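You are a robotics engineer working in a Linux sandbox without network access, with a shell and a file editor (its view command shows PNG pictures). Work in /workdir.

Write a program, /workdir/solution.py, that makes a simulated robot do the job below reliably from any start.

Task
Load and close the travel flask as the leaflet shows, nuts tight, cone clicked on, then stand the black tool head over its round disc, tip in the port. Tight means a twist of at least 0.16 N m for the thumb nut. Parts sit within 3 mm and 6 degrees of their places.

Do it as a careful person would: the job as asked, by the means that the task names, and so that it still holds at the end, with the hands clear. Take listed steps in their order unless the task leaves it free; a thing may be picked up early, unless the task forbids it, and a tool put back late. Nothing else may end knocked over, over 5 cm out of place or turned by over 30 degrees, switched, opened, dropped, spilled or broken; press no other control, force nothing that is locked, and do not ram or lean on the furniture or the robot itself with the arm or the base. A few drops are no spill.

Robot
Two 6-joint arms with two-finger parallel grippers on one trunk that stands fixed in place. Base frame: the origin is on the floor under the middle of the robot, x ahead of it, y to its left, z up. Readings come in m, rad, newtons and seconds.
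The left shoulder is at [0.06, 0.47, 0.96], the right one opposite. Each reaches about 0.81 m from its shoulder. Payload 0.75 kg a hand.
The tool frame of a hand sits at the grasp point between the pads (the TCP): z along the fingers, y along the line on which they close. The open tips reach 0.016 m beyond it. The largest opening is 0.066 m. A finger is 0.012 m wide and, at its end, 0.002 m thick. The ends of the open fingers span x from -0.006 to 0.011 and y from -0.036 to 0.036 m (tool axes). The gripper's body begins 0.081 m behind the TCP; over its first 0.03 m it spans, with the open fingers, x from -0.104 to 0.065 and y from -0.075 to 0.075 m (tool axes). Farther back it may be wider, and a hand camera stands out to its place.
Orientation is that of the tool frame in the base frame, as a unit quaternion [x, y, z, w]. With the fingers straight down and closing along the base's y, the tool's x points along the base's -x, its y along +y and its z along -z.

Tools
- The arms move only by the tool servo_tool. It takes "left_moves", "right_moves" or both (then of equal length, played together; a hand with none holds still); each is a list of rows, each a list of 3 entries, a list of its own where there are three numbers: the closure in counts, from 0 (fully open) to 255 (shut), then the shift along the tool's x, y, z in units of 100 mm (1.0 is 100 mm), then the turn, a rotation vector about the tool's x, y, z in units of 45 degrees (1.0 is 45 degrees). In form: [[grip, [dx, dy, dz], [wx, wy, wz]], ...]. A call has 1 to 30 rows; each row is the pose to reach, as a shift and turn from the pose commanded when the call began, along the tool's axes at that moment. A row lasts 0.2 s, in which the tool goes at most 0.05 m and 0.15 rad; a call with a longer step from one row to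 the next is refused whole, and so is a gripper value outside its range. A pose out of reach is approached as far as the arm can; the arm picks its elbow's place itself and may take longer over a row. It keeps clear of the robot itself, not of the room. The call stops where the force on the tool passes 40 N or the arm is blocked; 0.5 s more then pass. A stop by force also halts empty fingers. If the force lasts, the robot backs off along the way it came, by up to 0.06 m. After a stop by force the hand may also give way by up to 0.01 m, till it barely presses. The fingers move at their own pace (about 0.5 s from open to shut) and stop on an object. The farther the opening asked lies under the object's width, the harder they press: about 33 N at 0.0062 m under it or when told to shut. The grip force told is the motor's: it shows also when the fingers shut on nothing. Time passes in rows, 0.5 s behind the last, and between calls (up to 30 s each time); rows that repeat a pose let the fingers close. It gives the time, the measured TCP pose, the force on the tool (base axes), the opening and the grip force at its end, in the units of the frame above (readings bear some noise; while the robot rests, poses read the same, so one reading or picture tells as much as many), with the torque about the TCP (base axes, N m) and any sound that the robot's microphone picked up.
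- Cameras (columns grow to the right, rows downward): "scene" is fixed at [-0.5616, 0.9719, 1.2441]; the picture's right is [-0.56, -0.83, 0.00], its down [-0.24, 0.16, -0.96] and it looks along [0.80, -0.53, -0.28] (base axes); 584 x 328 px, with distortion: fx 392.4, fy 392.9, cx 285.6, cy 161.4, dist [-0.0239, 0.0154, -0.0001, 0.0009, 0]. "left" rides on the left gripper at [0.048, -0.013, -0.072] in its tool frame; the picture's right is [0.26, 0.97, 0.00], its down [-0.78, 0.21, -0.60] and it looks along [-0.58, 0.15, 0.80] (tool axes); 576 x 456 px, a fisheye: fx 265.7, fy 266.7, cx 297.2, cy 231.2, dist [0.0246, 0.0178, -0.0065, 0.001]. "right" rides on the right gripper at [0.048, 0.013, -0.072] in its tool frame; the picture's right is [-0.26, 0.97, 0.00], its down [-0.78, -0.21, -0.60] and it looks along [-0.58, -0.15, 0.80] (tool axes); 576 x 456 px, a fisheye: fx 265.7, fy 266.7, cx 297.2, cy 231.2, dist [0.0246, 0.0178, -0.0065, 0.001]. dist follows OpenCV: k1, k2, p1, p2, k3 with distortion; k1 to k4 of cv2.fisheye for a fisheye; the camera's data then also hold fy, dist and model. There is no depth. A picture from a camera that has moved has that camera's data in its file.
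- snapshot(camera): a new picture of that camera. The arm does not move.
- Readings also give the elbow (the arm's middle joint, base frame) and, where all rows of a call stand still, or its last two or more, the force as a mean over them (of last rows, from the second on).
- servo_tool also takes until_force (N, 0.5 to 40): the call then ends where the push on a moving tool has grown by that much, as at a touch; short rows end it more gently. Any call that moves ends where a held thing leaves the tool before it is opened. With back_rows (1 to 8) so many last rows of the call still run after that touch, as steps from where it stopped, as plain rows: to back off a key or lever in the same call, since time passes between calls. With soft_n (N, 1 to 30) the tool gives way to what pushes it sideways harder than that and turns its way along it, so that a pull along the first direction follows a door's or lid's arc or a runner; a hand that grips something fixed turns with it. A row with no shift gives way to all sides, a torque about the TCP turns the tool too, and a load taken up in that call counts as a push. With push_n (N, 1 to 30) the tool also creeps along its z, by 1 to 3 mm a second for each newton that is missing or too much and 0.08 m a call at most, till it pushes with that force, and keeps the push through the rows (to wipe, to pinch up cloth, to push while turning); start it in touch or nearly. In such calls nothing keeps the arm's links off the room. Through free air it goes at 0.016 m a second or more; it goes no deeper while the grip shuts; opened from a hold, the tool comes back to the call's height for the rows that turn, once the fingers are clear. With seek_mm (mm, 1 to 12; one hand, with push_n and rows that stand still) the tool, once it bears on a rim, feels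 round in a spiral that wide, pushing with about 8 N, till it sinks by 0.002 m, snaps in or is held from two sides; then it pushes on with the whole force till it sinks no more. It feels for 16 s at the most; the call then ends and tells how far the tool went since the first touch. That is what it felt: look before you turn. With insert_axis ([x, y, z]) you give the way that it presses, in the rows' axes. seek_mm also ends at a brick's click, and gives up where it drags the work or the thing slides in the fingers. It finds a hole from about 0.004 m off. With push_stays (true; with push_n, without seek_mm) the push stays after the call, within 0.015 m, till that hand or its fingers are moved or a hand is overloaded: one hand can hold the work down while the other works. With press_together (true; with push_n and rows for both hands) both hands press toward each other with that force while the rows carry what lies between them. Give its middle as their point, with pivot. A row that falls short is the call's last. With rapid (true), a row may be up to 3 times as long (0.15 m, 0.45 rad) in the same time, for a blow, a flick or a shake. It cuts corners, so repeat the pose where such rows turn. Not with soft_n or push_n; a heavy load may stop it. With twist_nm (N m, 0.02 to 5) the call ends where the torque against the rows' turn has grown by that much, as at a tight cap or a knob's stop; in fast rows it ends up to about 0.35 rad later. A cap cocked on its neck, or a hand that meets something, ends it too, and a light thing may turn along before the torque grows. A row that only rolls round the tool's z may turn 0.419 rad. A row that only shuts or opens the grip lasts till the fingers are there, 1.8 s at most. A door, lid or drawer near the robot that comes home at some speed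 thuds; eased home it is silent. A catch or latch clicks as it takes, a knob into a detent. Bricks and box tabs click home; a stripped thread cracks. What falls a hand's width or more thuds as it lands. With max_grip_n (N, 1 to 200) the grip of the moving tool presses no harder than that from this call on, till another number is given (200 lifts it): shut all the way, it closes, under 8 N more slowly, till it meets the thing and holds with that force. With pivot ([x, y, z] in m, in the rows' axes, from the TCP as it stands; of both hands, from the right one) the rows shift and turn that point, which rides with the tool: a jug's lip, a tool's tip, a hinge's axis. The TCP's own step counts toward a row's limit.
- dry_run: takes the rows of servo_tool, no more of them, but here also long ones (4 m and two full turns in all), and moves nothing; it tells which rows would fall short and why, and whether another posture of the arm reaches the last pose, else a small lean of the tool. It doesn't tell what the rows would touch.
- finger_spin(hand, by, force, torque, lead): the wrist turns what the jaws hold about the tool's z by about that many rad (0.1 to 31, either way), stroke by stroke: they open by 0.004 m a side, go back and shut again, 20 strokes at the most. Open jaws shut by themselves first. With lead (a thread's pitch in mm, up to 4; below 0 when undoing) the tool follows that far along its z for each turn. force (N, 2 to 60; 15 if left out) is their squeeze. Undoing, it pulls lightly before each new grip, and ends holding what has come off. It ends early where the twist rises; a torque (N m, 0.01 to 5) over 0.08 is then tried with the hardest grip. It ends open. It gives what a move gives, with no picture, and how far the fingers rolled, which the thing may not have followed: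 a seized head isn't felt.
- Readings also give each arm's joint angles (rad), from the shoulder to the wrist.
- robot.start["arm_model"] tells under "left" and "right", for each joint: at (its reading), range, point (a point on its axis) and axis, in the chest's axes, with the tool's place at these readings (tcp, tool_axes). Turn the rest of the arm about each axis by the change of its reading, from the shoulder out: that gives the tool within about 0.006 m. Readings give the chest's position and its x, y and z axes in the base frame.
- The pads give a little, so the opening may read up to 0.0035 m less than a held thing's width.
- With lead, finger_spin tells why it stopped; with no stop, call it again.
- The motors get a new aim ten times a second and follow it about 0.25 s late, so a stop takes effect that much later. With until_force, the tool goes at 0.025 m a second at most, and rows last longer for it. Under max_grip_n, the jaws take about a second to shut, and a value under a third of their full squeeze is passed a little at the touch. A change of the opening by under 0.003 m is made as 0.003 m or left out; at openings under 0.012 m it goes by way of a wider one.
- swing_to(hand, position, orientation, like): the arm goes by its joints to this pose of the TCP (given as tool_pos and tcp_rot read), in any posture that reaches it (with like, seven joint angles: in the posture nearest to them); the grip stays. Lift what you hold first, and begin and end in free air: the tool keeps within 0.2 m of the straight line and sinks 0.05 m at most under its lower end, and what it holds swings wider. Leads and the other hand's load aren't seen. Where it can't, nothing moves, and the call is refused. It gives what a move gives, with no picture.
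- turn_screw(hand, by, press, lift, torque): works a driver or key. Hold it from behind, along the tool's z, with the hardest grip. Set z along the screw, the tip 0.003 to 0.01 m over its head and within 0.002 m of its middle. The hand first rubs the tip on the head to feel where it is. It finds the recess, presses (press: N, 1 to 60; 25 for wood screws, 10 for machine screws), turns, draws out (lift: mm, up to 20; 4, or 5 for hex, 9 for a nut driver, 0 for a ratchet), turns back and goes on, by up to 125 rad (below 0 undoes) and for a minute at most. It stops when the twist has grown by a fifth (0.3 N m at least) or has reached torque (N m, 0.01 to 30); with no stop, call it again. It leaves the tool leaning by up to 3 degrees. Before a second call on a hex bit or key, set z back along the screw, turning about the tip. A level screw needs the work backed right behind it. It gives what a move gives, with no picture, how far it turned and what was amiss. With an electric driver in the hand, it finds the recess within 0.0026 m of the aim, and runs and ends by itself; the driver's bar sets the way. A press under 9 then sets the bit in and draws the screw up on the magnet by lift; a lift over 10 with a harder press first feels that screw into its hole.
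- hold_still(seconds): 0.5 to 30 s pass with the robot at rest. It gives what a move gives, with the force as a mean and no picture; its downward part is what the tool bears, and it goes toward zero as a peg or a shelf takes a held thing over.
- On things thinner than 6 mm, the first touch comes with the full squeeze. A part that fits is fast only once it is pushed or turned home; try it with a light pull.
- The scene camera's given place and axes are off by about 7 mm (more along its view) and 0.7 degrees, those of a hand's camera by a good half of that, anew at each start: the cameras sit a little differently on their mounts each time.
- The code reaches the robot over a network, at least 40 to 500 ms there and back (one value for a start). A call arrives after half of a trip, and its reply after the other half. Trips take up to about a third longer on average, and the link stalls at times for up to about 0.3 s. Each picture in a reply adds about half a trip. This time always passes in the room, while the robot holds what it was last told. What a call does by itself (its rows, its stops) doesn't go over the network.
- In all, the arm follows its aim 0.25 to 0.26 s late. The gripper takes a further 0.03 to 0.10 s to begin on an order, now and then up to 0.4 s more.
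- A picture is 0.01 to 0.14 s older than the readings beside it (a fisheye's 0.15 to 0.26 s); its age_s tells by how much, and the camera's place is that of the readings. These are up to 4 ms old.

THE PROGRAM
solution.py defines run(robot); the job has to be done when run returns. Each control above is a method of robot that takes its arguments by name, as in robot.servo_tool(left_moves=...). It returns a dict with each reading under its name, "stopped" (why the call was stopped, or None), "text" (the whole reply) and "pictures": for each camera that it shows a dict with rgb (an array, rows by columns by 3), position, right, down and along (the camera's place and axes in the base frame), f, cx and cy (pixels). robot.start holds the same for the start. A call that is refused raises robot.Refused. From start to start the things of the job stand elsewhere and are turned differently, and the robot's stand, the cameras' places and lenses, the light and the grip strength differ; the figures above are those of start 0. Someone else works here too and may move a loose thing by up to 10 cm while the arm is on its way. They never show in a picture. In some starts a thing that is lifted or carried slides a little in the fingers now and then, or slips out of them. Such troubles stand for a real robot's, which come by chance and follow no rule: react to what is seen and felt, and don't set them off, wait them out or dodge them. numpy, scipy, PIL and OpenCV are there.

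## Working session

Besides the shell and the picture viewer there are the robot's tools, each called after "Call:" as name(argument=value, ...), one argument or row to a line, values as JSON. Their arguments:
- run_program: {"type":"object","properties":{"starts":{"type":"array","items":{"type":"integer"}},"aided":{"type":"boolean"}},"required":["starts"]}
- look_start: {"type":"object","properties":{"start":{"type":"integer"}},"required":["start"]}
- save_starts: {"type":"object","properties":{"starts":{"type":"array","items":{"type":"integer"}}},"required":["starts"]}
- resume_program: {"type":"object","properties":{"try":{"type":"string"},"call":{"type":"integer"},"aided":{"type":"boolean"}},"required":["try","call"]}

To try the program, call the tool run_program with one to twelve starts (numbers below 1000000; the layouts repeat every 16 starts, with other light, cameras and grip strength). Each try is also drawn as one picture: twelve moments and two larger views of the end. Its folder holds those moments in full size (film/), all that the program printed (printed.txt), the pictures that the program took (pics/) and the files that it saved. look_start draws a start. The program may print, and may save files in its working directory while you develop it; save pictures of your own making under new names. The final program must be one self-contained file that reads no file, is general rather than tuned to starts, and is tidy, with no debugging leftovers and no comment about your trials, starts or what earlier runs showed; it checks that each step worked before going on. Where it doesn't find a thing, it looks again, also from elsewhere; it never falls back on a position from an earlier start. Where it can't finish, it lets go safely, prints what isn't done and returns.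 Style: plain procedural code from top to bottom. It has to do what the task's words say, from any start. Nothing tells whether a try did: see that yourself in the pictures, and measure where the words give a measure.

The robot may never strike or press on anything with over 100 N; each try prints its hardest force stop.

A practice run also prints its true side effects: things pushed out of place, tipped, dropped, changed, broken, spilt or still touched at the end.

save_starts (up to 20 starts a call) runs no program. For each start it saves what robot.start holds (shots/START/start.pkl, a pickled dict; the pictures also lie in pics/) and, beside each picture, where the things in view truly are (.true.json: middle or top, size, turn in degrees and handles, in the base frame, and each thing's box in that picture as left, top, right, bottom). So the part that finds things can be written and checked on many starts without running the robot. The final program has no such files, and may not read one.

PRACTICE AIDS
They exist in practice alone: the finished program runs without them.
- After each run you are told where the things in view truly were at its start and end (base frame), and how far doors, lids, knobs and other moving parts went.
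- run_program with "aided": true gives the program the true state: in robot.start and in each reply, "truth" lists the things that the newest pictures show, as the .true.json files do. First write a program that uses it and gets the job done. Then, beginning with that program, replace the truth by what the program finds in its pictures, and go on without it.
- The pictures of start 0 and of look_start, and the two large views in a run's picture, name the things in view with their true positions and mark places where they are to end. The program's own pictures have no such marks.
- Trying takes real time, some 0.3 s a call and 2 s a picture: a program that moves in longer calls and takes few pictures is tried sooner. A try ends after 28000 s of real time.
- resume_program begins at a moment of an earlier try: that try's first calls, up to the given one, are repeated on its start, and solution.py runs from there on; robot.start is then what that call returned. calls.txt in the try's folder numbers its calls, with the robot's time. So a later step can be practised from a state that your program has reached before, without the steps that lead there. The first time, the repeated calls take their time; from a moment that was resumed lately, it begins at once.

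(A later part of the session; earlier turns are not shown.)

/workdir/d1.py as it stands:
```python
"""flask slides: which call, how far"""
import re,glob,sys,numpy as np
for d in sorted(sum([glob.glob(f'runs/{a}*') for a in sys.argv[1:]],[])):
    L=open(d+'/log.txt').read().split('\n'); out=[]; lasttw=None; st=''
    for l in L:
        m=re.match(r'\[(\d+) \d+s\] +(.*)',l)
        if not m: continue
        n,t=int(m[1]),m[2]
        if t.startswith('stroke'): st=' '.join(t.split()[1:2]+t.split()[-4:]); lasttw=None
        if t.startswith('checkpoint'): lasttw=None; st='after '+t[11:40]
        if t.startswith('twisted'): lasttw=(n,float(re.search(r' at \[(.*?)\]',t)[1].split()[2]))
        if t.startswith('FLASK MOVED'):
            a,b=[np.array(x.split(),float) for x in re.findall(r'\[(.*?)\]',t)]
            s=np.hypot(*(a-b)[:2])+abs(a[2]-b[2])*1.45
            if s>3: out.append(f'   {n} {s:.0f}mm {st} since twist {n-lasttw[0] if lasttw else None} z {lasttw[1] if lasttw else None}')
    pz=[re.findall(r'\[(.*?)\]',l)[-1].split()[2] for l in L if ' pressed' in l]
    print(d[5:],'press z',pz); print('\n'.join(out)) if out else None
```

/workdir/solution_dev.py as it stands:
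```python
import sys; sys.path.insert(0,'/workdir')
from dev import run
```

View /workdir/v/a.jpg

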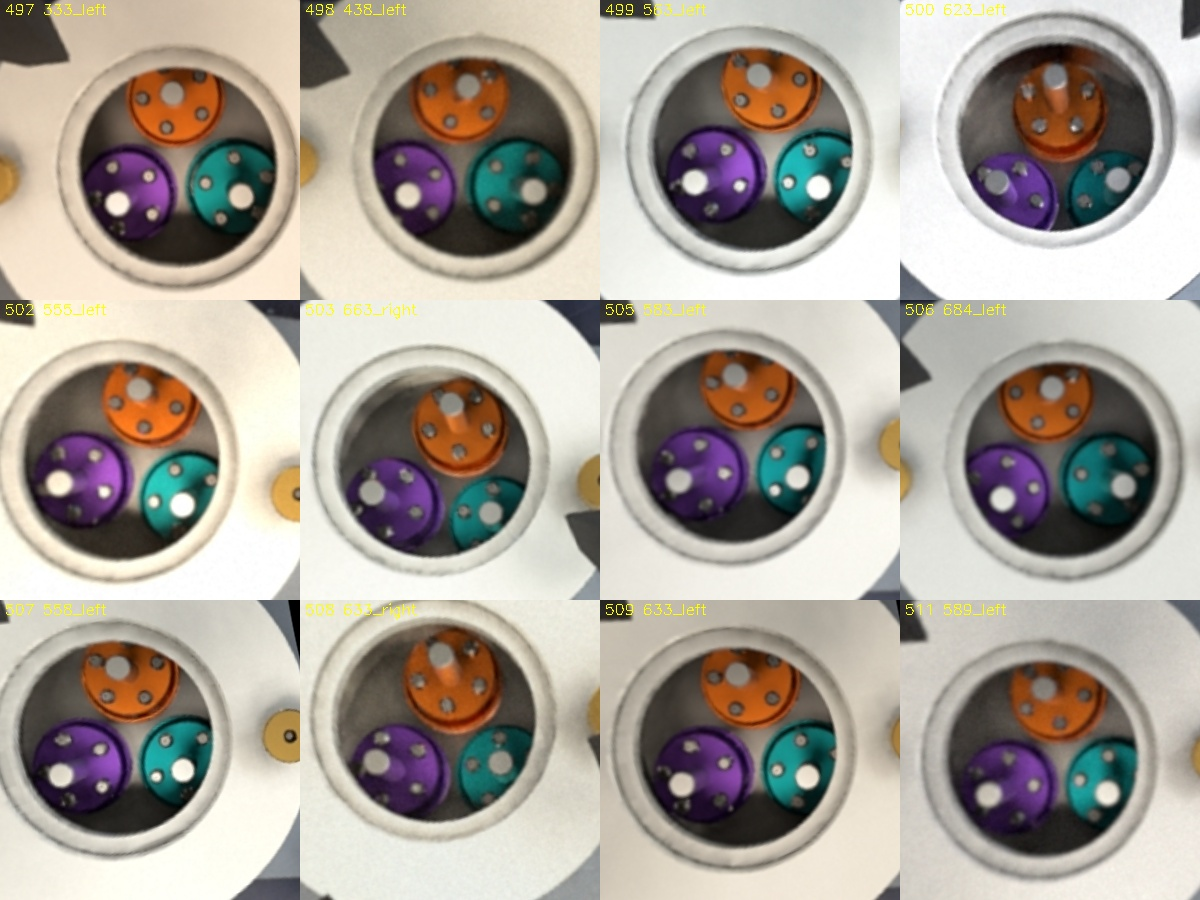

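View /workdir/runs/039_start508/film.png

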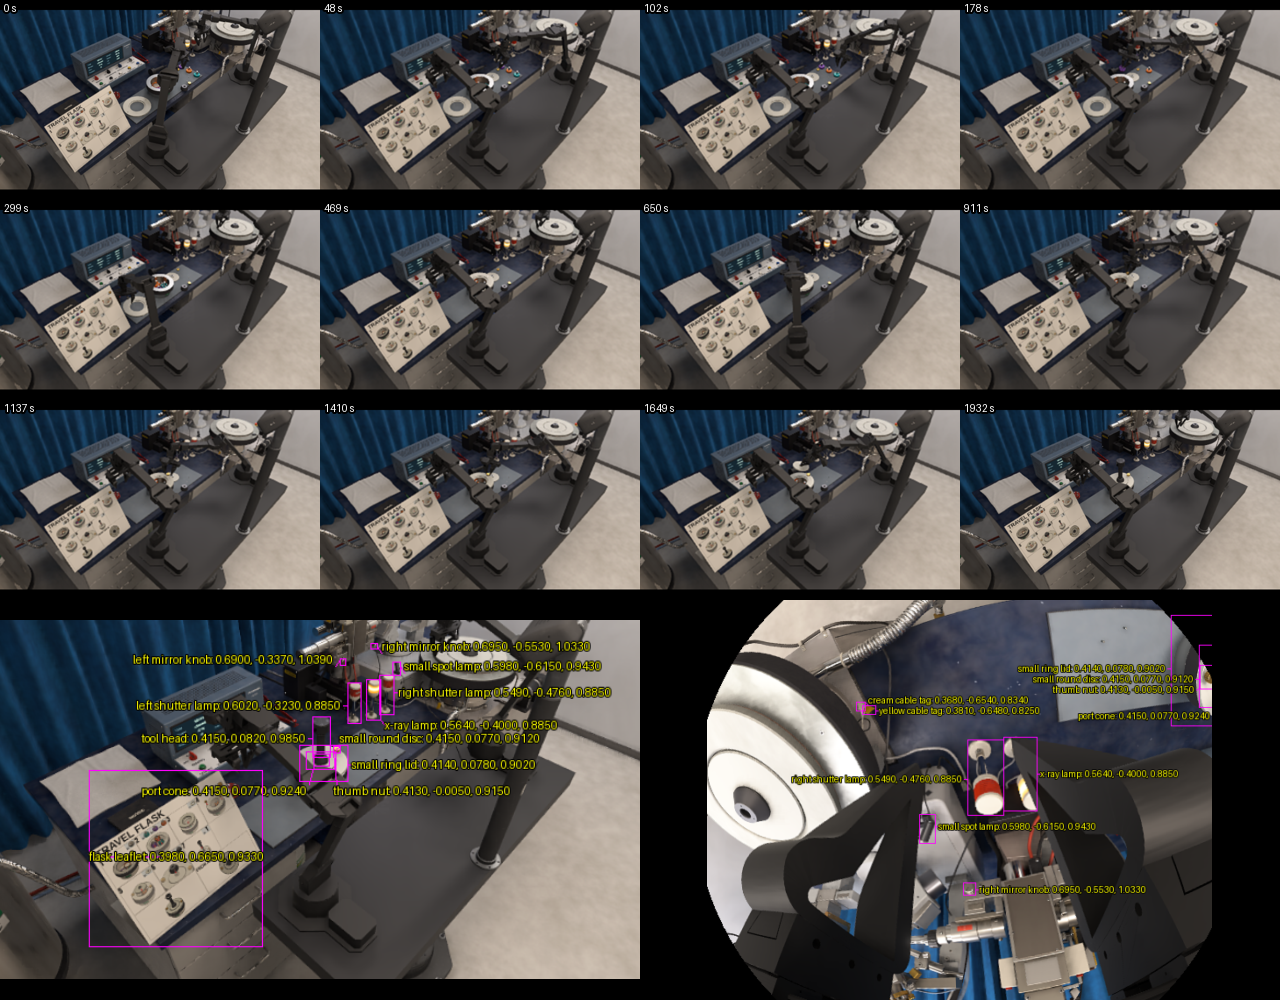

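```bash
cd /workdir && cmp final.py final_039.py && cp solution_dev.py solution.py
```

```text
(no output)
```

Call:
run_program(
  starts=[608,609,610,612,613,615,616,618,620,622],
  aided=true,
)

```text
start 608: the program ran to its end; ended at 1237 s after 588 calls; force stops 0; side effects: none; picture: runs/040_start608/film.png
truly, at the start (base frame, m): orange mini puck middle [0.44, -0.128, 0.83], turned -180.0 degrees; purple mini puck middle [0.51, -0.209, 0.828], turned 44.0 degrees; teal mini puck middle [0.337, -0.16, 0.83], turned -90.0 degrees; small ring lid middle [0.415, 0.405, 0.814], turned -90.0 degrees; small round disc middle [0.46, -0.005, 0.818], turned -90.0 degrees; tool head middle [0.605, -0.004, 0.825], turned 147.0 degrees; thumb nut middle [0.292, -0.094, 0.812], turned 88.0 degrees; thumb nut middle [0.498, -0.115, 0.815], turned -50.0 degrees; port cone middle [0.347, 0.025, 0.821], turned -90.0 degrees; travel flask middle [0.415, 0.18, 0.864], turned -90.0 degrees; flask board middle [0.415, 0.155, 0.808], turned -90.0 degrees; x-ray lamp middle [0.564, -0.3, 0.885], turned -90.0 degrees; left shutter lamp middle [0.602, -0.223, 0.885], turned -90.0 degrees; right shutter lamp middle [0.549, -0.376, 0.885], turned -90.0 degrees; left mirror knob middle [0.69, -0.237, 1.039], turned to 0.0 degrees (shut -150.0, open 150.0)
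truly, at the end (base frame, m): small ring lid middle [0.416, 0.18, 0.902], turned -90.0 degrees; small round disc middle [0.415, 0.18, 0.912], turned 45.0 degrees; tool head middle [0.416, 0.175, 0.985], turned 106.0 degrees; thumb nut middle [0.415, 0.097, 0.915], turned -124.0 degrees; thumb nut middle [0.415, 0.263, 0.915], turned -21.0 degrees; port cone middle [0.415, 0.18, 0.924], turned -30.0 degrees; right shutter lamp middle [0.549, -0.376, 0.885], turned -90.0 degrees; small spot lamp middle [0.598, -0.515, 0.943], turned -90.0 degrees; yellow cable tag middle [0.381, -0.548, 0.825], turned to 0.0 degrees (shut -70.0, open 70.0); x-ray lamp middle [0.564, -0.3, 0.885], turned -90.0 degrees; right mirror knob middle [0.695, -0.453, 1.033], turned to 40.0 degrees (shut -150.0, open 150.0); flask leaflet middle [0.434, 0.759, 0.933], turned -91.0 degrees; travel flask middle [0.415, 0.18, 0.864], turned -90.0 degrees; left mirror knob middle [0.69, -0.237, 1.039], turned to 0.0 degrees (shut -150.0, open 150.0); red sample puck middle [0.61, 0.44, 0.812], turned -90.0 degrees; left shutter lamp middle [0.602, -0.223, 0.885], turned -90.0 degrees
truly, parts that move: left mirror knob turns from -150 (shut) to 150 (open) degrees: 0 at the start, 0 to 0 on the way, 0 at the end; cream cable tag turns from -70 (shut) to 70 (open) degrees: -0 at the start, -0 to -0 on the way, -0 at the end; yellow cable tag turns from -70 (shut) to 70 (open) degrees: 0 at the start, 0 to 0 on the way, 0 at the end; right mirror knob turns from -150 (shut) to 150 (open) degrees: 40 at the start, 40 to 40 on the way, 40 at the end; scan button slides from 0 (shut) to 3 (open) mm: -0 at the start, -0 to -0 on the way, -0 at the end; right shutter button slides from 0 (shut) to 3 (open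) mm: -0 at the start, -0 to -0 on the way, -0 at the end; left shutter button slides from 0 (shut) to 3 (open) mm: -0 at the start, -0 to -0 on the way, -0 at the end; voltage dial turns from 0 (shut) to 270 (open) degrees: 270 at the start, 270 to 270 on the way, 270 at the end
ALL DONE

start 609: the program ran to its end; ended at 1767 s after 667 calls; force stops 0; side effects: none; picture: runs/040_start609/film.png
truly, at the start (base frame, m): orange mini puck middle [0.411, -0.291, 0.83], turned 126.0 degrees; purple mini puck middle [0.299, -0.312, 0.827], turned -100.0 degrees; teal mini puck middle [0.298, -0.202, 0.829], turned 102.0 degrees; small ring lid middle [0.415, 0.305, 0.814], turned -90.0 degrees; small round disc middle [0.46, -0.105, 0.818], turned -90.0 degrees; tool head middle [0.605, -0.104, 0.825], turned 147.0 degrees; thumb nut middle [0.31, -0.133, 0.815], turned 150.0 degrees; thumb nut middle [0.4, -0.214, 0.815], turned 115.0 degrees; port cone middle [0.347, -0.075, 0.821], turned -90.0 degrees; travel flask middle [0.415, 0.08, 0.864], turned -90.0 degrees; flask board middle [0.415, 0.055, 0.808], turned -90.0 degrees; x-ray lamp middle [0.564, -0.4, 0.885], turned -90.0 degrees; left shutter lamp middle [0.602, -0.323, 0.885], turned -90.0 degrees; right shutter lamp middle [0.549, -0.476, 0.885], turned -90.0 degrees; left mirror knob middle [0.69, -0.337, 1.039], turned to 0.0 degrees (shut -150.0, open 150.0)
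truly, at the end (base frame, m): orange mini puck middle [0.451, 0.079, 0.866], turned -55.0 degrees; small ring lid middle [0.415, 0.08, 0.902], turned -91.0 degrees; small round disc middle [0.414, 0.08, 0.912], turned 164.0 degrees; tool head middle [0.418, 0.079, 0.985], turned 156.0 degrees; thumb nut middle [0.413, -0.003, 0.915], turned -89.0 degrees; thumb nut middle [0.416, 0.163, 0.915], turned 3.0 degrees; port cone middle [0.414, 0.08, 0.924], turned -31.0 degrees; right shutter lamp middle [0.549, -0.476, 0.885], turned -90.0 degrees; x-ray lamp middle [0.564, -0.4, 0.885], turned -90.0 degrees; flask leaflet middle [0.425, 0.663, 0.933], turned -91.0 degrees; small spot lamp middle [0.598, -0.615, 0.943], turned -90.0 degrees; cream cable tag middle [0.368, -0.654, 0.834], turned to -0.0 degrees (shut -70.0, open 70.0); yellow cable tag middle [0.381, -0.648, 0.825], turned to 0.0 degrees (shut -70.0, open 70.0); right mirror knob middle [0.695, -0.553, 1.033], turned to 40.0 degrees (shut -150.0, open 150.0); left shutter lamp middle [0.602, -0.323, 0.885], turned -90.0 degrees; left mirror knob middle [0.69, -0.337, 1.039], turned to 0.0 degrees (shut -150.0, open 150.0)
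truly, parts that move: left mirror knob turns from -150 (shut) to 150 (open) degrees: 0 at the start, 0 to 0 on the way, 0 at the end; cream cable tag turns from -70 (shut) to 70 (open) degrees: -0 at the start, -0 to -0 on the way, -0 at the end; yellow cable tag turns from -70 (shut) to 70 (open) degrees: 0 at the start, 0 to 0 on the way, 0 at the end; x-ray off button slides from 0 (shut) to 3 (open) mm: -0 at the start, -0 to -0 on the way, -0 at the end; scan button slides from 0 (shut) to 3 (open) mm: -0 at the start, -0 to -0 on the way, -0 at the end; right shutter button slides from 0 (shut) to 3 (open) mm: -0 at the start, -0 to -0 on the way, -0 at the end; left shutter button slides from 0 (shut) to 3 (open) mm: -0 at the start, -0 to -0 on the way, -0 at the end; x-ray start button slides from 0 (shut) to 3 (open) mm: -0 at the start, -0 to -0 on the way, -0 at the end
ALL DONE

start 610: the program ran to its end; ended at 1819 s after 807 calls; force stops 0; side effects: none; picture: runs/040_start610/film.png
truly, at the start (base frame, m): orange mini puck middle [0.515, -0.26, 0.83], turned -90.0 degrees; purple mini puck middle [0.582, -0.218, 0.83], turned 81.0 degrees; teal mini puck middle [0.406, -0.282, 0.83], turned 167.0 degrees; small ring lid middle [0.515, 0.305, 0.814], turned -90.0 degrees; small round disc middle [0.56, -0.105, 0.818], turned -90.0 degrees; tool head middle [0.705, -0.104, 0.825], turned 147.0 degrees; thumb nut middle [0.413, -0.157, 0.815], turned -52.0 degrees; thumb nut middle [0.467, -0.197, 0.815], turned -90.0 degrees; port cone middle [0.447, -0.075, 0.821], turned -90.0 degrees; travel flask middle [0.515, 0.08, 0.864], turned -90.0 degrees; flask board middle [0.515, 0.055, 0.808], turned -90.0 degrees
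truly, at the end (base frame, m): purple mini puck middle [0.496, 0.106, 0.866], turned 169.0 degrees; small ring lid middle [0.512, 0.075, 0.902], turned -92.0 degrees; small round disc middle [0.513, 0.075, 0.912], turned -109.0 degrees; tool head middle [0.513, 0.071, 0.985], turned 93.0 degrees; thumb nut middle [0.509, -0.008, 0.915], turned 155.0 degrees; thumb nut middle [0.516, 0.158, 0.915], turned -58.0 degrees; port cone middle [0.513, 0.075, 0.924], turned -93.0 degrees; flask leaflet middle [0.532, 0.643, 0.933], turned -94.0 degrees; cream cable tag middle [0.468, -0.654, 0.834], turned to -0.0 degrees (shut -70.0, open 70.0); right shutter lamp middle [0.649, -0.476, 0.885], turned -90.0 degrees; yellow cable tag middle [0.481, -0.648, 0.825], turned to 0.0 degrees (shut -70.0, open 70.0); x-ray lamp middle [0.664, -0.4, 0.885], turned -90.0 degrees; small spot lamp middle [0.698, -0.615, 0.943], turned -90.0 degrees
truly, parts that move: x-ray off button slides from 0 (shut) to 3 (open) mm: -0 at the start, -0 to -0 on the way, -0 at the end; x-ray start button slides from 0 (shut) to 3 (open) mm: -0 at the start, -0 to -0 on the way, -0 at the end; left shutter button slides from 0 (shut) to 3 (open) mm: -0 at the start, -0 to -0 on the way, -0 at the end; right shutter button slides from 0 (shut) to 3 (open) mm: -0 at the start, -0 to -0 on the way, -0 at the end; left mirror knob turns from -150 (shut) to 150 (open) degrees: 0 at the start, 0 to 0 on the way, 0 at the end; scan button slides from 0 (shut) to 3 (open) mm: -0 at the start, -0 to -0 on the way, -0 at the end; voltage dial turns from 0 (shut) to 270 (open) degrees: 270 at the start, 270 to 270 on the way, 270 at the end; cream cable tag turns from -70 (shut) to 70 (open) degrees: -0 at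 the start, -0 to -0 on the way, -0 at the end
ALL DONE

start 612: the program ran to its end; ended at 2063 s after 805 calls; force stops 0; side effects: none; picture: runs/040_start612/film.png
truly, at the start (base frame, m): orange mini puck middle [0.465, -0.21, 0.83], turned -90.0 degrees; purple mini puck middle [0.536, -0.221, 0.83], turned -77.0 degrees; teal mini puck middle [0.377, -0.265, 0.827], turned 93.0 degrees; small ring lid middle [0.465, 0.355, 0.814], turned -90.0 degrees; small round disc middle [0.51, -0.055, 0.818], turned -90.0 degrees; tool head middle [0.655, -0.054, 0.825], turned 147.0 degrees; thumb nut middle [0.357, -0.201, 0.815], turned 156.0 degrees; thumb nut middle [0.538, -0.147, 0.815], turned -142.0 degrees; port cone middle [0.377, -0.016, 0.821], turned 17.0 degrees; travel flask middle [0.465, 0.13, 0.864], turned -90.0 degrees; flask board middle [0.465, 0.105, 0.808], turned -90.0 degrees; x-ray lamp middle [0.614, -0.35, 0.885], turned -90.0 degrees; left shutter lamp middle [0.652, -0.273, 0.885], turned -90.0 degrees
truly, at the end (base frame, m): small ring lid middle [0.464, 0.13, 0.902], turned -91.0 degrees; small round disc middle [0.463, 0.129, 0.912], turned -77.0 degrees; tool head middle [0.46, 0.126, 0.985], turned 35.0 degrees; thumb nut middle [0.464, 0.047, 0.915], turned -81.0 degrees; thumb nut middle [0.464, 0.213, 0.915], turned -37.0 degrees; port cone middle [0.463, 0.129, 0.924], turned -163.0 degrees; cream cable tag middle [0.418, -0.604, 0.834], turned to -0.0 degrees (shut -70.0, open 70.0); right shutter lamp middle [0.599, -0.426, 0.885], turned -90.0 degrees; yellow cable tag middle [0.431, -0.598, 0.825], turned to 0.0 degrees (shut -70.0, open 70.0); flask leaflet middle [0.489, 0.694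, 0.933], turned -90.0 degrees; x-ray lamp middle [0.614, -0.35, 0.885], turned -90.0 degrees; small spot lamp middle [0.648, -0.566, 0.943], turned -90.0 degrees; right mirror knob middle [0.745, -0.504, 1.033], turned to 40.0 degrees (shut -150.0, open 150.0); left shutter lamp middle [0.652, -0.273, 0.885], turned -90.0 degrees
truly, parts that move: cream cable tag turns from -70 (shut) to 70 (open) degrees: -0 at the start, -0 to -0 on the way, -0 at the end; yellow cable tag turns from -70 (shut) to 70 (open) degrees: 0 at the start, 0 to 0 on the way, 0 at the end; x-ray off button slides from 0 (shut) to 3 (open) mm: -0 at the start, -0 to -0 on the way, -0 at the end; x-ray start button slides from 0 (shut) to 3 (open) mm: -0 at the start, -0 to -0 on the way, -0 at the end; right mirror knob turns from -150 (shut) to 150 (open) degrees: 40 at the start, 40 to 40 on the way, 40 at the end; left mirror knob turns from -150 (shut) to 150 (open) degrees: 0 at the start, 0 to 0 on the way, 0 at the end; scan button slides from 0 (shut) to 3 (open) mm: -0 at the start, -0 to -0 on the way, -0 at the end; right shutter button slides from 0 (shut) to 3 (open) mm: -0 at the start, -0 to -0 on the way, -0 at the end
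ALL DONE

start 613: the program ran to its end; ended at 1267 s after 624 calls; force stops 0; side effects: none; picture: runs/040_start613/film.png
truly, at the start (base frame, m): orange mini puck middle [0.365, -0.208, 0.829], turned 101.0 degrees; purple mini puck middle [0.481, -0.173, 0.83], turned -99.0 degrees; teal mini puck middle [0.296, -0.095, 0.828], turned -172.0 degrees; small ring lid middle [0.415, 0.405, 0.814], turned -90.0 degrees; small round disc middle [0.46, -0.005, 0.818], turned -90.0 degrees; tool head middle [0.605, -0.004, 0.825], turned 147.0 degrees; thumb nut middle [0.285, -0.034, 0.812], turned 92.0 degrees; thumb nut middle [0.414, -0.091, 0.815], turned -124.0 degrees; port cone middle [0.347, 0.025, 0.821], turned -90.0 degrees; travel flask middle [0.415, 0.18, 0.864], turned -90.0 degrees; flask board middle [0.415, 0.155, 0.808], turned -90.0 degrees; x-ray lamp middle [0.564, -0.3, 0.885], turned -90.0 degrees; left shutter lamp middle [0.602, -0.223, 0.885], turned -90.0 degrees; right shutter lamp middle [0.549, -0.376, 0.885], turned -90.0 degrees; left mirror knob middle [0.69, -0.237, 1.039], turned to 0.0 degrees (shut -150.0, open 150.0)
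truly, at the end (base frame, m): small ring lid middle [0.414, 0.182, 0.902], turned -90.0 degrees; small round disc middle [0.414, 0.181, 0.912], turned -103.0 degrees; tool head middle [0.416, 0.177, 0.985], turned 115.0 degrees; thumb nut middle [0.415, 0.098, 0.915], turned -158.0 degrees; thumb nut middle [0.413, 0.264, 0.915], turned -52.0 degrees; port cone middle [0.414, 0.181, 0.924], turned -75.0 degrees; right shutter lamp middle [0.549, -0.376, 0.885], turned -90.0 degrees; small spot lamp middle [0.598, -0.515, 0.943], turned -90.0 degrees; yellow cable tag middle [0.381, -0.548, 0.825], turned to 0.0 degrees (shut -70.0, open 70.0); x-ray lamp middle [0.564, -0.3, 0.885], turned -90.0 degrees; right mirror knob middle [0.695, -0.453, 1.033], turned to 40.0 degrees (shut -150.0, open 150.0); flask leaflet middle [0.428, 0.761, 0.933], turned -87.0 degrees; travel flask middle [0.414, 0.181, 0.864], turned -89.0 degrees; left mirror knob middle [0.69, -0.237, 1.039], turned to 0.0 degrees (shut -150.0, open 150.0); left shutter lamp middle [0.602, -0.223, 0.885], turned -90.0 degrees; red sample puck middle [0.61, 0.44, 0.812], turned -90.0 degrees
truly, parts that move: left mirror knob turns from -150 (shut) to 150 (open) degrees: 0 at the start, 0 to 0 on the way, 0 at the end; cream cable tag turns from -70 (shut) to 70 (open) degrees: -0 at the start, -0 to -0 on the way, -0 at the end; yellow cable tag turns from -70 (shut) to 70 (open) degrees: 0 at the start, 0 to 0 on the way, 0 at the end; right mirror knob turns from -150 (shut) to 150 (open) degrees: 40 at the start, 40 to 40 on the way, 40 at the end; x-ray off button slides from 0 (shut) to 3 (open) mm: -0 at the start, -0 to -0 on the way, -0 at the end; scan button slides from 0 (shut) to 3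 (open) mm: -0 at the start, -0 to -0 on the way, -0 at the end; right shutter button slides from 0 (shut) to 3 (open) mm: -0 at the start, -0 to -0 on the way, -0 at the end; voltage dial turns from 0 (shut) to 270 (open) degrees: 270 at the start, 270 to 270 on the way, 270 at the end
ALL DONE

start 615: the program ran to its end; ended at 1597 s after 708 calls; force stops 0; side effects: none; picture: runs/040_start615/film.png
truly, at the start (base frame, m): orange mini puck middle [0.483, -0.315, 0.827], turned 117.0 degrees; purple mini puck middle [0.564, -0.264, 0.83], turned -180.0 degrees; teal mini puck middle [0.367, -0.267, 0.83], turned 30.0 degrees; small ring lid middle [0.465, 0.305, 0.814], turned -90.0 degrees; small round disc middle [0.517, -0.134, 0.818], turned -160.0 degrees; tool head middle [0.655, -0.104, 0.825], turned 147.0 degrees; thumb nut middle [0.393, -0.145, 0.815], turned -90.0 degrees; thumb nut middle [0.372, -0.194, 0.815], turned 52.0 degrees; port cone middle [0.397, -0.075, 0.821], turned -90.0 degrees; travel flask middle [0.465, 0.08, 0.864], turned -90.0 degrees; flask board middle [0.465, 0.055, 0.808], turned -90.0 degrees; x-ray lamp middle [0.614, -0.4, 0.885], turned -90.0 degrees; right shutter lamp middle [0.599, -0.476, 0.885], turned -90.0 degrees; left shutter lamp middle [0.652, -0.323, 0.885], turned -90.0 degrees; left mirror knob middle [0.74, -0.337, 1.039], turned to 0.0 degrees (shut -150.0, open 150.0); cream cable tag middle [0.418, -0.654, 0.834], turned to -0.0 degrees (shut -70.0, open 70.0)
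truly, at the end (base frame, m): small ring lid middle [0.463, 0.074, 0.902], turned -95.0 degrees; small round disc middle [0.462, 0.073, 0.912], turned 120.0 degrees; tool head middle [0.46, 0.069, 0.985], turned 60.0 degrees; thumb nut middle [0.456, -0.009, 0.915], turned 39.0 degrees; thumb nut middle [0.47, 0.156, 0.915], turned -26.0 degrees; port cone middle [0.462, 0.073, 0.924], turned -65.0 degrees; flask leaflet middle [0.46, 0.653, 0.933], turned -91.0 degrees; right shutter lamp middle [0.599, -0.476, 0.885], turned -90.0 degrees; x-ray lamp middle [0.614, -0.4, 0.885], turned -90.0 degrees; cream cable tag middle [0.418, -0.654, 0.834], turned to -0.0 degrees (shut -70.0, open 70.0); yellow cable tag middle [0.431, -0.648, 0.825], turned to 0.0 degrees (shut -70.0, open 70.0); small spot lamp middle [0.648, -0.615, 0.943], turned -90.0 degrees; left shutter lamp middle [0.652, -0.323, 0.885], turned -90.0 degrees; right mirror knob middle [0.745, -0.553, 1.033], turned to 40.0 degrees (shut -150.0, open 150.0); left mirror knob middle [0.74, -0.337, 1.039], turned to 0.0 degrees (shut -150.0, open 150.0)
truly, parts that move: left mirror knob turns from -150 (shut) to 150 (open) degrees: 0 at the start, 0 to 0 on the way, 0 at the end; cream cable tag turns from -70 (shut) to 70 (open) degrees: -0 at the start, -0 to -0 on the way, -0 at the end; yellow cable tag turns from -70 (shut) to 70 (open) degrees: 0 at the start, 0 to 0 on the way, 0 at the end; x-ray off button slides from 0 (shut) to 3 (open) mm: -0 at the start, -0 to -0 on the way, -0 at the end; x-ray start button slides from 0 (shut) to 3 (open) mm: -0 at the start, -0 to -0 on the way, -0 at the end; scan button slides from 0 (shut) to 3 (open) mm: -0 at the start, -0 to -0 on the way,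 -0 at the end; right shutter button slides from 0 (shut) to 3 (open) mm: -0 at the start, -0 to -0 on the way, -0 at the end; left shutter button slides from 0 (shut) to 3 (open) mm: -0 at the start, -0 to -0 on the way, -0 at the end
ALL DONE

start 616: the program ran to its end; ended at 1715 s after 708 calls; force stops 0; side effects: none; picture: runs/040_start616/film.png
truly, at the start (base frame, m): orange mini puck middle [0.472, -0.211, 0.828], turned -9.0 degrees; purple mini puck middle [0.569, -0.115, 0.83], turned 79.0 degrees; teal mini puck middle [0.382, -0.197, 0.83], turned 150.0 degrees; small ring lid middle [0.465, 0.405, 0.814], turned -90.0 degrees; small round disc middle [0.51, -0.005, 0.818], turned -90.0 degrees; tool head middle [0.655, -0.004, 0.825], turned 147.0 degrees; thumb nut middle [0.347, -0.058, 0.81], turned 134.0 degrees; port cone middle [0.397, 0.025, 0.821], turned -90.0 degrees; travel flask middle [0.465, 0.18, 0.864], turned -90.0 degrees; flask board middle [0.465, 0.155, 0.808], turned -90.0 degrees; x-ray lamp middle [0.614, -0.3, 0.885], turned -90.0 degrees; right shutter lamp middle [0.599, -0.376, 0.885], turned -90.0 degrees; left shutter lamp middle [0.652, -0.223, 0.885], turned -90.0 degrees
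truly, at the end (base frame, m): small ring lid middle [0.463, 0.18, 0.902], turned -89.0 degrees; small round disc middle [0.463, 0.181, 0.912], turned 125.0 degrees; tool head middle [0.464, 0.184, 0.985], turned -115.0 degrees; thumb nut middle [0.465, 0.097, 0.915], turned 23.0 degrees; thumb nut middle [0.462, 0.263, 0.915], turned -10.0 degrees; port cone middle [0.463, 0.181, 0.924], turned -9.0 degrees; cream cable tag middle [0.418, -0.554, 0.834], turned to -0.0 degrees (shut -70.0, open 70.0); yellow cable tag middle [0.431, -0.548, 0.825], turned to 0.0 degrees (shut -70.0, open 70.0); right shutter lamp middle [0.599, -0.376, 0.885], turned -90.0 degrees; small spot lamp middle [0.648, -0.515, 0.943], turned -90.0 degrees; x-ray lamp middle [0.614, -0.3, 0.885], turned -90.0 degrees; right mirror knob middle [0.745, -0.453, 1.033], turned to 40.0 degrees (shut -150.0, open 150.0); flask leaflet middle [0.473, 0.767, 0.933], turned -86.0 degrees; travel flask middle [0.463, 0.18, 0.864], turned -89.0 degrees
truly, parts that move: cream cable tag turns from -70 (shut) to 70 (open) degrees: -0 at the start, -0 to -0 on the way, -0 at the end; yellow cable tag turns from -70 (shut) to 70 (open) degrees: 0 at the start, 0 to 0 on the way, 0 at the end; right mirror knob turns from -150 (shut) to 150 (open) degrees: 40 at the start, 40 to 40 on the way, 40 at the end; x-ray off button slides from 0 (shut) to 3 (open) mm: -0 at the start, -0 to -0 on the way, -0 at the end; x-ray start button slides from 0 (shut) to 3 (open) mm: -0 at the start, -0 to -0 on the way, -0 at the end; left shutter button slides from 0 (shut) to 3 (open) mm: -0 at the start, -0 to -0 on the way, -0 at the end; left mirror knob turns from -150 (shut) to 150 (open) degrees: 0 at the start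, 0 to 0 on the way, 0 at the end; scan button slides from 0 (shut) to 3 (open) mm: -0 at the start, -0 to -0 on the way, -0 at the end
Looking again, since the first nut slipped out of the fingers.
ALL DONE

start 618: the program ran to its end; ended at 2056 s after 822 calls; force stops 0; side effects: none; picture: runs/040_start618/film.png
truly, at the start (base frame, m): orange mini puck middle [0.515, -0.26, 0.83], turned -90.0 degrees; purple mini puck middle [0.634, -0.291, 0.828], turned 77.0 degrees; teal mini puck middle [0.412, -0.279, 0.83], turned -28.0 degrees; small ring lid middle [0.515, 0.305, 0.814], turned -90.0 degrees; small round disc middle [0.564, -0.141, 0.818], turned -2.0 degrees; tool head middle [0.705, -0.104, 0.825], turned 147.0 degrees; thumb nut middle [0.472, -0.18, 0.815], turned 29.0 degrees; thumb nut middle [0.395, -0.206, 0.809], turned -24.0 degrees; port cone middle [0.447, -0.075, 0.821], turned -90.0 degrees; travel flask middle [0.515, 0.08, 0.864], turned -90.0 degrees; x-ray lamp middle [0.664, -0.4, 0.885], turned -90.0 degrees; left shutter lamp middle [0.702, -0.323, 0.885], turned -90.0 degrees; right shutter lamp middle [0.649, -0.476, 0.885], turned -90.0 degrees; flask board middle [0.515, 0.055, 0.808], turned -90.0 degrees; left mirror knob middle [0.79, -0.337, 1.039], turned to 0.0 degrees (shut -150.0, open 150.0); cream cable tag middle [0.468, -0.654, 0.834], turned to -0.0 degrees (shut -70.0, open 70.0)
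truly, at the end (base frame, m): small ring lid middle [0.514, 0.078, 0.902], turned -93.0 degrees; small round disc middle [0.514, 0.077, 0.912], turned -19.0 degrees; tool head middle [0.516, 0.072, 0.985], turned 111.0 degrees; thumb nut middle [0.511, -0.006, 0.915], turned 144.0 degrees; thumb nut middle [0.517, 0.16, 0.915], turned 51.0 degrees; port cone middle [0.514, 0.077, 0.924], turned -63.0 degrees; flask leaflet middle [0.539, 0.646, 0.933], turned -90.0 degrees; cream cable tag middle [0.468, -0.654, 0.834], turned to -0.0 degrees (shut -70.0, open 70.0); right shutter lamp middle [0.649, -0.476, 0.885], turned -90.0 degrees; yellow cable tag middle [0.481, -0.648, 0.825], turned to 0.0 degrees (shut -70.0, open 70.0); x-ray lamp middle [0.664, -0.4, 0.885], turned -90.0 degrees; small spot lamp middle [0.698, -0.615, 0.943], turned -90.0 degrees
truly, parts that move: left mirror knob turns from -150 (shut) to 150 (open) degrees: 0 at the start, 0 to 0 on the way, 0 at the end; cream cable tag turns from -70 (shut) to 70 (open) degrees: -0 at the start, -0 to -0 on the way, -0 at the end; yellow cable tag turns from -70 (shut) to 70 (open) degrees: 0 at the start, 0 to 0 on the way, 0 at the end; x-ray off button slides from 0 (shut) to 3 (open) mm: -0 at the start, -0 to -0 on the way, -0 at the end; x-ray start button slides from 0 (shut) to 3 (open) mm: -0 at the start, -0 to -0 on the way, -0 at the end; left shutter button slides from 0 (shut) to 3 (open) mm: -0 at the start, -0 to -0 on the way, -0 at the end; scan button slides from 0 (shut) to 3 (open) mm: -0 at the start, -0 to -0 on the way, -0 at the end; right shutter button slides from 0 (shut) to 3 (open) mm: -0 at the start, -0 to -0 on the way, -0 at the end
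ALL DONE

start 620: the program ran to its end; ended at 1579 s after 680 calls; force stops 0; side effects: none; picture: runs/040_start620/film.png
truly, at the start (base frame, m): orange mini puck middle [0.415, -0.26, 0.83], turned -90.0 degrees; purple mini puck middle [0.493, -0.26, 0.83], turned -90.0 degrees; teal mini puck middle [0.337, -0.26, 0.83], turned -90.0 degrees; small ring lid middle [0.415, 0.305, 0.814], turned -90.0 degrees; small round disc middle [0.46, -0.105, 0.818], turned -90.0 degrees; tool head middle [0.605, -0.104, 0.825], turned 147.0 degrees; thumb nut middle [0.313, -0.137, 0.815], turned -38.0 degrees; thumb nut middle [0.488, -0.209, 0.815], turned 83.0 degrees; port cone middle [0.306, -0.067, 0.821], turned -154.0 degrees; travel flask middle [0.415, 0.08, 0.864], turned -90.0 degrees; flask board middle [0.415, 0.055, 0.808], turned -90.0 degrees; x-ray lamp middle [0.563, -0.4, 0.885], turned -90.0 degrees; left shutter lamp middle [0.602, -0.323, 0.885], turned -90.0 degrees; right shutter lamp middle [0.549, -0.476, 0.885], turned -90.0 degrees; left mirror knob middle [0.69, -0.338, 1.039], turned to 0.0 degrees (shut -150.0, open 150.0)
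truly, at the end (base frame, m): orange mini puck middle [0.449, 0.071, 0.866], turned 99.0 degrees; small ring lid middle [0.414, 0.074, 0.902], turned -95.0 degrees; small round disc middle [0.413, 0.075, 0.912], turned 160.0 degrees; tool head middle [0.418, 0.073, 0.985], turned 159.0 degrees; thumb nut middle [0.406, -0.008, 0.915], turned 166.0 degrees; thumb nut middle [0.421, 0.157, 0.915], turned -11.0 degrees; port cone middle [0.413, 0.075, 0.924], turned -99.0 degrees; right shutter lamp middle [0.549, -0.476, 0.885], turned -90.0 degrees; x-ray lamp middle [0.563, -0.4, 0.885], turned -90.0 degrees; flask leaflet middle [0.399, 0.665, 0.933], turned -86.0 degrees; small spot lamp middle [0.598, -0.616, 0.943], turned -90.0 degrees; cream cable tag middle [0.368, -0.654, 0.834], turned to -0.0 degrees (shut -70.0, open 70.0); yellow cable tag middle [0.381, -0.648, 0.825], turned to 0.0 degrees (shut -70.0, open 70.0); right mirror knob middle [0.695, -0.554, 1.033], turned to 40.0 degrees (shut -150.0, open 150.0); left shutter lamp middle [0.602, -0.323, 0.885], turned -90.0 degrees; left mirror knob middle [0.69, -0.338, 1.039], turned to 0.0 degrees (shut -150.0, open 150.0)
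truly, parts that move: left mirror knob turns from -150 (shut) to 150 (open) degrees: 0 at the start, 0 to 0 on the way, 0 at the end; cream cable tag turns from -70 (shut) to 70 (open) degrees: -0 at the start, -0 to -0 on the way, -0 at the end; yellow cable tag turns from -70 (shut) to 70 (open) degrees: 0 at the start, 0 to 0 on the way, 0 at the end; right mirror knob turns from -150 (shut) to 150 (open) degrees: 40 at the start, 40 to 40 on the way, 40 at the end; x-ray off button slides from 0 (shut) to 3 (open) mm: -0 at the start, -0 to -0 on the way, -0 at the end; x-ray start button slides from 0 (shut) to 3 (open) mm: -0 at the start, -0 to -0 on the way, -0 at the end; scan button slides from 0 (shut) to 3 (open) mm: -0 at the start, -0 to -0 on the way, -0 at the end; right shutter button slides from 0 (shut) to 3 (open) mm: -0 at the start, -0 to -0 on the way, -0 at the end
ALL DONE

start 622: the program ran to its end; ended at 1808 s after 766 calls; force stops 0; side effects: none; picture: runs/040_start622/film.png
truly, at the start (base frame, m): orange mini puck middle [0.465, -0.16, 0.83], turned -90.0 degrees; purple mini puck middle [0.55, -0.196, 0.83], turned -4.0 degrees; teal mini puck middle [0.376, -0.209, 0.828], turned 26.0 degrees; small ring lid middle [0.465, 0.405, 0.814], turned -90.0 degrees; small round disc middle [0.513, -0.048, 0.818], turned 7.0 degrees; tool head middle [0.655, -0.004, 0.825], turned 147.0 degrees; thumb nut middle [0.346, -0.034, 0.811], turned 60.0 degrees; thumb nut middle [0.417, -0.067, 0.815], turned 22.0 degrees; port cone middle [0.397, 0.025, 0.821], turned -90.0 degrees; travel flask middle [0.465, 0.18, 0.864], turned -90.0 degrees; x-ray lamp middle [0.614, -0.3, 0.885], turned -90.0 degrees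; flask board middle [0.465, 0.155, 0.808], turned -90.0 degrees; right shutter lamp middle [0.599, -0.376, 0.885], turned -90.0 degrees; left shutter lamp middle [0.652, -0.223, 0.885], turned -90.0 degrees; left mirror knob middle [0.74, -0.238, 1.039], turned to 0.0 degrees (shut -150.0, open 150.0); cream cable tag middle [0.418, -0.554, 0.834], turned to -0.0 degrees (shut -70.0, open 70.0)
truly, at the end (base frame, m): small ring lid middle [0.464, 0.181, 0.902], turned -91.0 degrees; small round disc middle [0.463, 0.181, 0.912], turned 112.0 degrees; tool head middle [0.46, 0.179, 0.985], turned 47.0 degrees; thumb nut middle [0.463, 0.098, 0.915], turned -6.0 degrees; thumb nut middle [0.465, 0.264, 0.915], turned 40.0 degrees; port cone middle [0.463, 0.181, 0.924], turned -75.0 degrees; cream cable tag middle [0.418, -0.554, 0.834], turned to -0.0 degrees (shut -70.0, open 70.0); yellow cable tag middle [0.431, -0.548, 0.825], turned to 0.0 degrees (shut -70.0, open 70.0); right shutter lamp middle [0.599, -0.376, 0.885], turned -90.0 degrees; small spot lamp middle [0.648, -0.516, 0.943], turned -90.0 degrees; x-ray lamp middle [0.614, -0.3, 0.885], turned -90.0 degrees; flask leaflet middle [0.464, 0.758, 0.933], turned -85.0 degrees; right mirror knob middle [0.745, -0.454, 1.033], turned to 40.0 degrees (shut -150.0, open 150.0); travel flask middle [0.464, 0.181, 0.864], turned -90.0 degrees
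truly, parts that move: left mirror knob turns from -150 (shut) to 150 (open) degrees: 0 at the start, 0 to 0 on the way, 0 at the end; cream cable tag turns from -70 (shut) to 70 (open) degrees: -0 at the start, -0 to -0 on the way, -0 at the end; yellow cable tag turns from -70 (shut) to 70 (open) degrees: 0 at the start, 0 to 0 on the way, 0 at the end; right mirror knob turns from -150 (shut) to 150 (open) degrees: 40 at the start, 40 to 40 on the way, 40 at the end; scan button slides from 0 (shut) to 3 (open) mm: -0 at the start, -0 to -0 on the way, -0 at the end; right shutter button slides from 0 (shut) to 3 (open) mm: -0 at the start, -0 to -0 on the way, -0 at the end; voltage dial turns from 0 (shut) to 270 (open) degrees: 270 at the start, 270 to 270 on the way, 270 at the end; cold stream switch turns from 0 (shut) to 90 (open) degrees: 90 at the start, 90 to 90 on the way, 90 at the end
Looking again, since the orange puck slipped out of the fingers.
ALL DONE
```

```bash
cd /workdir && cp final_039.py solution.py; export OMP_NUM_THREADS=1; python3 n2.py 040 | cut -c1-110; python3 d1.py 040 | grep -v press; grep -l FAILED runs/040*/log.txt
```

```text
040_start608 fir left 325 lean 0 total 2190 last [82, 4, 6, 1, 2, 0] 0.92 0.915 w 0.0228
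040_start608 sec left 320 lean 0 total 2183 last [108, 3, 2, 1, 3, 0] 0.92 0.915 w 0.0226
040_start609 fir left 325 lean 0 total 2194 last [85, 4, 5, 1, 4, 0] 0.92 0.915 w 0.0226
040_start609 sec left 115 lean 16 total 2188 last [1, 1, 4, 1, 0, 0] 0.92 0.915 w 0.0226
040_start610 fir left 325 lean 0 total 2187 last [82, 8, 1, 1, 1, 0] 0.92 0.915 w 0.0224
040_start610 sec right 90 lean 40 total 2191 last [25, 1, 9, 3, 1, 0] 0.92 0.915 w 0.0224
040_start612 fir left 320 lean 0 total 2563 last [38, 9, 4, 2, 1, 0] 0.92 0.915 w 0.0226
040_start612 sec left 115 lean 16 total 2201 last [16, 1, 1, 7, 0, 0] 0.92 0.915 w 0.0226
040_start613 fir left 325 lean 0 total 2189 last [80, 7, 2, 1, 1, 0] 0.92 0.915 w 0.0225
040_start613 sec left 325 lean 0 total 2242 last [139, 3, 6, 1, 1, 0] 0.92 0.915 w 0.0225
040_start615 fir left 320 lean 0 total 2188 last [113, 8, 1, 1, 3, 0] 0.92 0.915 w 0.0225
040_start615 sec right 115 lean 32 total 2190 last [1, 3, 0, 4, 1, 0] 0.92 0.915 w 0.0226
040_start616 fir left 320 lean 0 total 2192 last [1, 1, 0, 1, 0, 0] 0.92 0.915 w 0.0226
040_start616 sec left 320 lean 0 total 2238 last [14, 6, 4, 0, 1, 0] 0.92 0.915 w 0.0226
040_start618 fir left 320 lean 0 total 2192 last [116, 8, 7, 1, 1, 0] 0.92 0.915 w 0.0227
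040_start618 sec left 90 lean 40 total 2191 last [90, 12, 0, 2, 3, 0] 0.92 0.915 w 0.0226
040_start620 fir left 325 lean 0 total 2189 last [80, 10, 3, 1, 1, 0] 0.92 0.915 w 0.0226
040_start620 sec right 110 lean 16 total 2191 last [0, -1, 1, 1, 1, 0] 0.92 0.915 w 0.0226
040_start622 fir left 325 lean 0 total 2191 last [83, 8, 4, 0, 1, 0] 0.92 0.915 w 0.0226
040_start622 sec left 325 lean 0 total 2244 last [135, 7, 3, 1, 3, 0] 0.92 0.915 w 0.0226
```

```bash
cd /workdir && cmp solution.py final_039.py && echo "solution.py identical to final_039.py" && python3 -c "import ast;ast.parse(open('solution.py').read());print('parses ok')" && wc -l solution.py && grep -nE "open\(|pickle|truth|imwrite|\.save\(|np\.load" solution.py; echo done
```

```text
solution.py identical to final_039.py
parses ok
2109 solution.py
done
```

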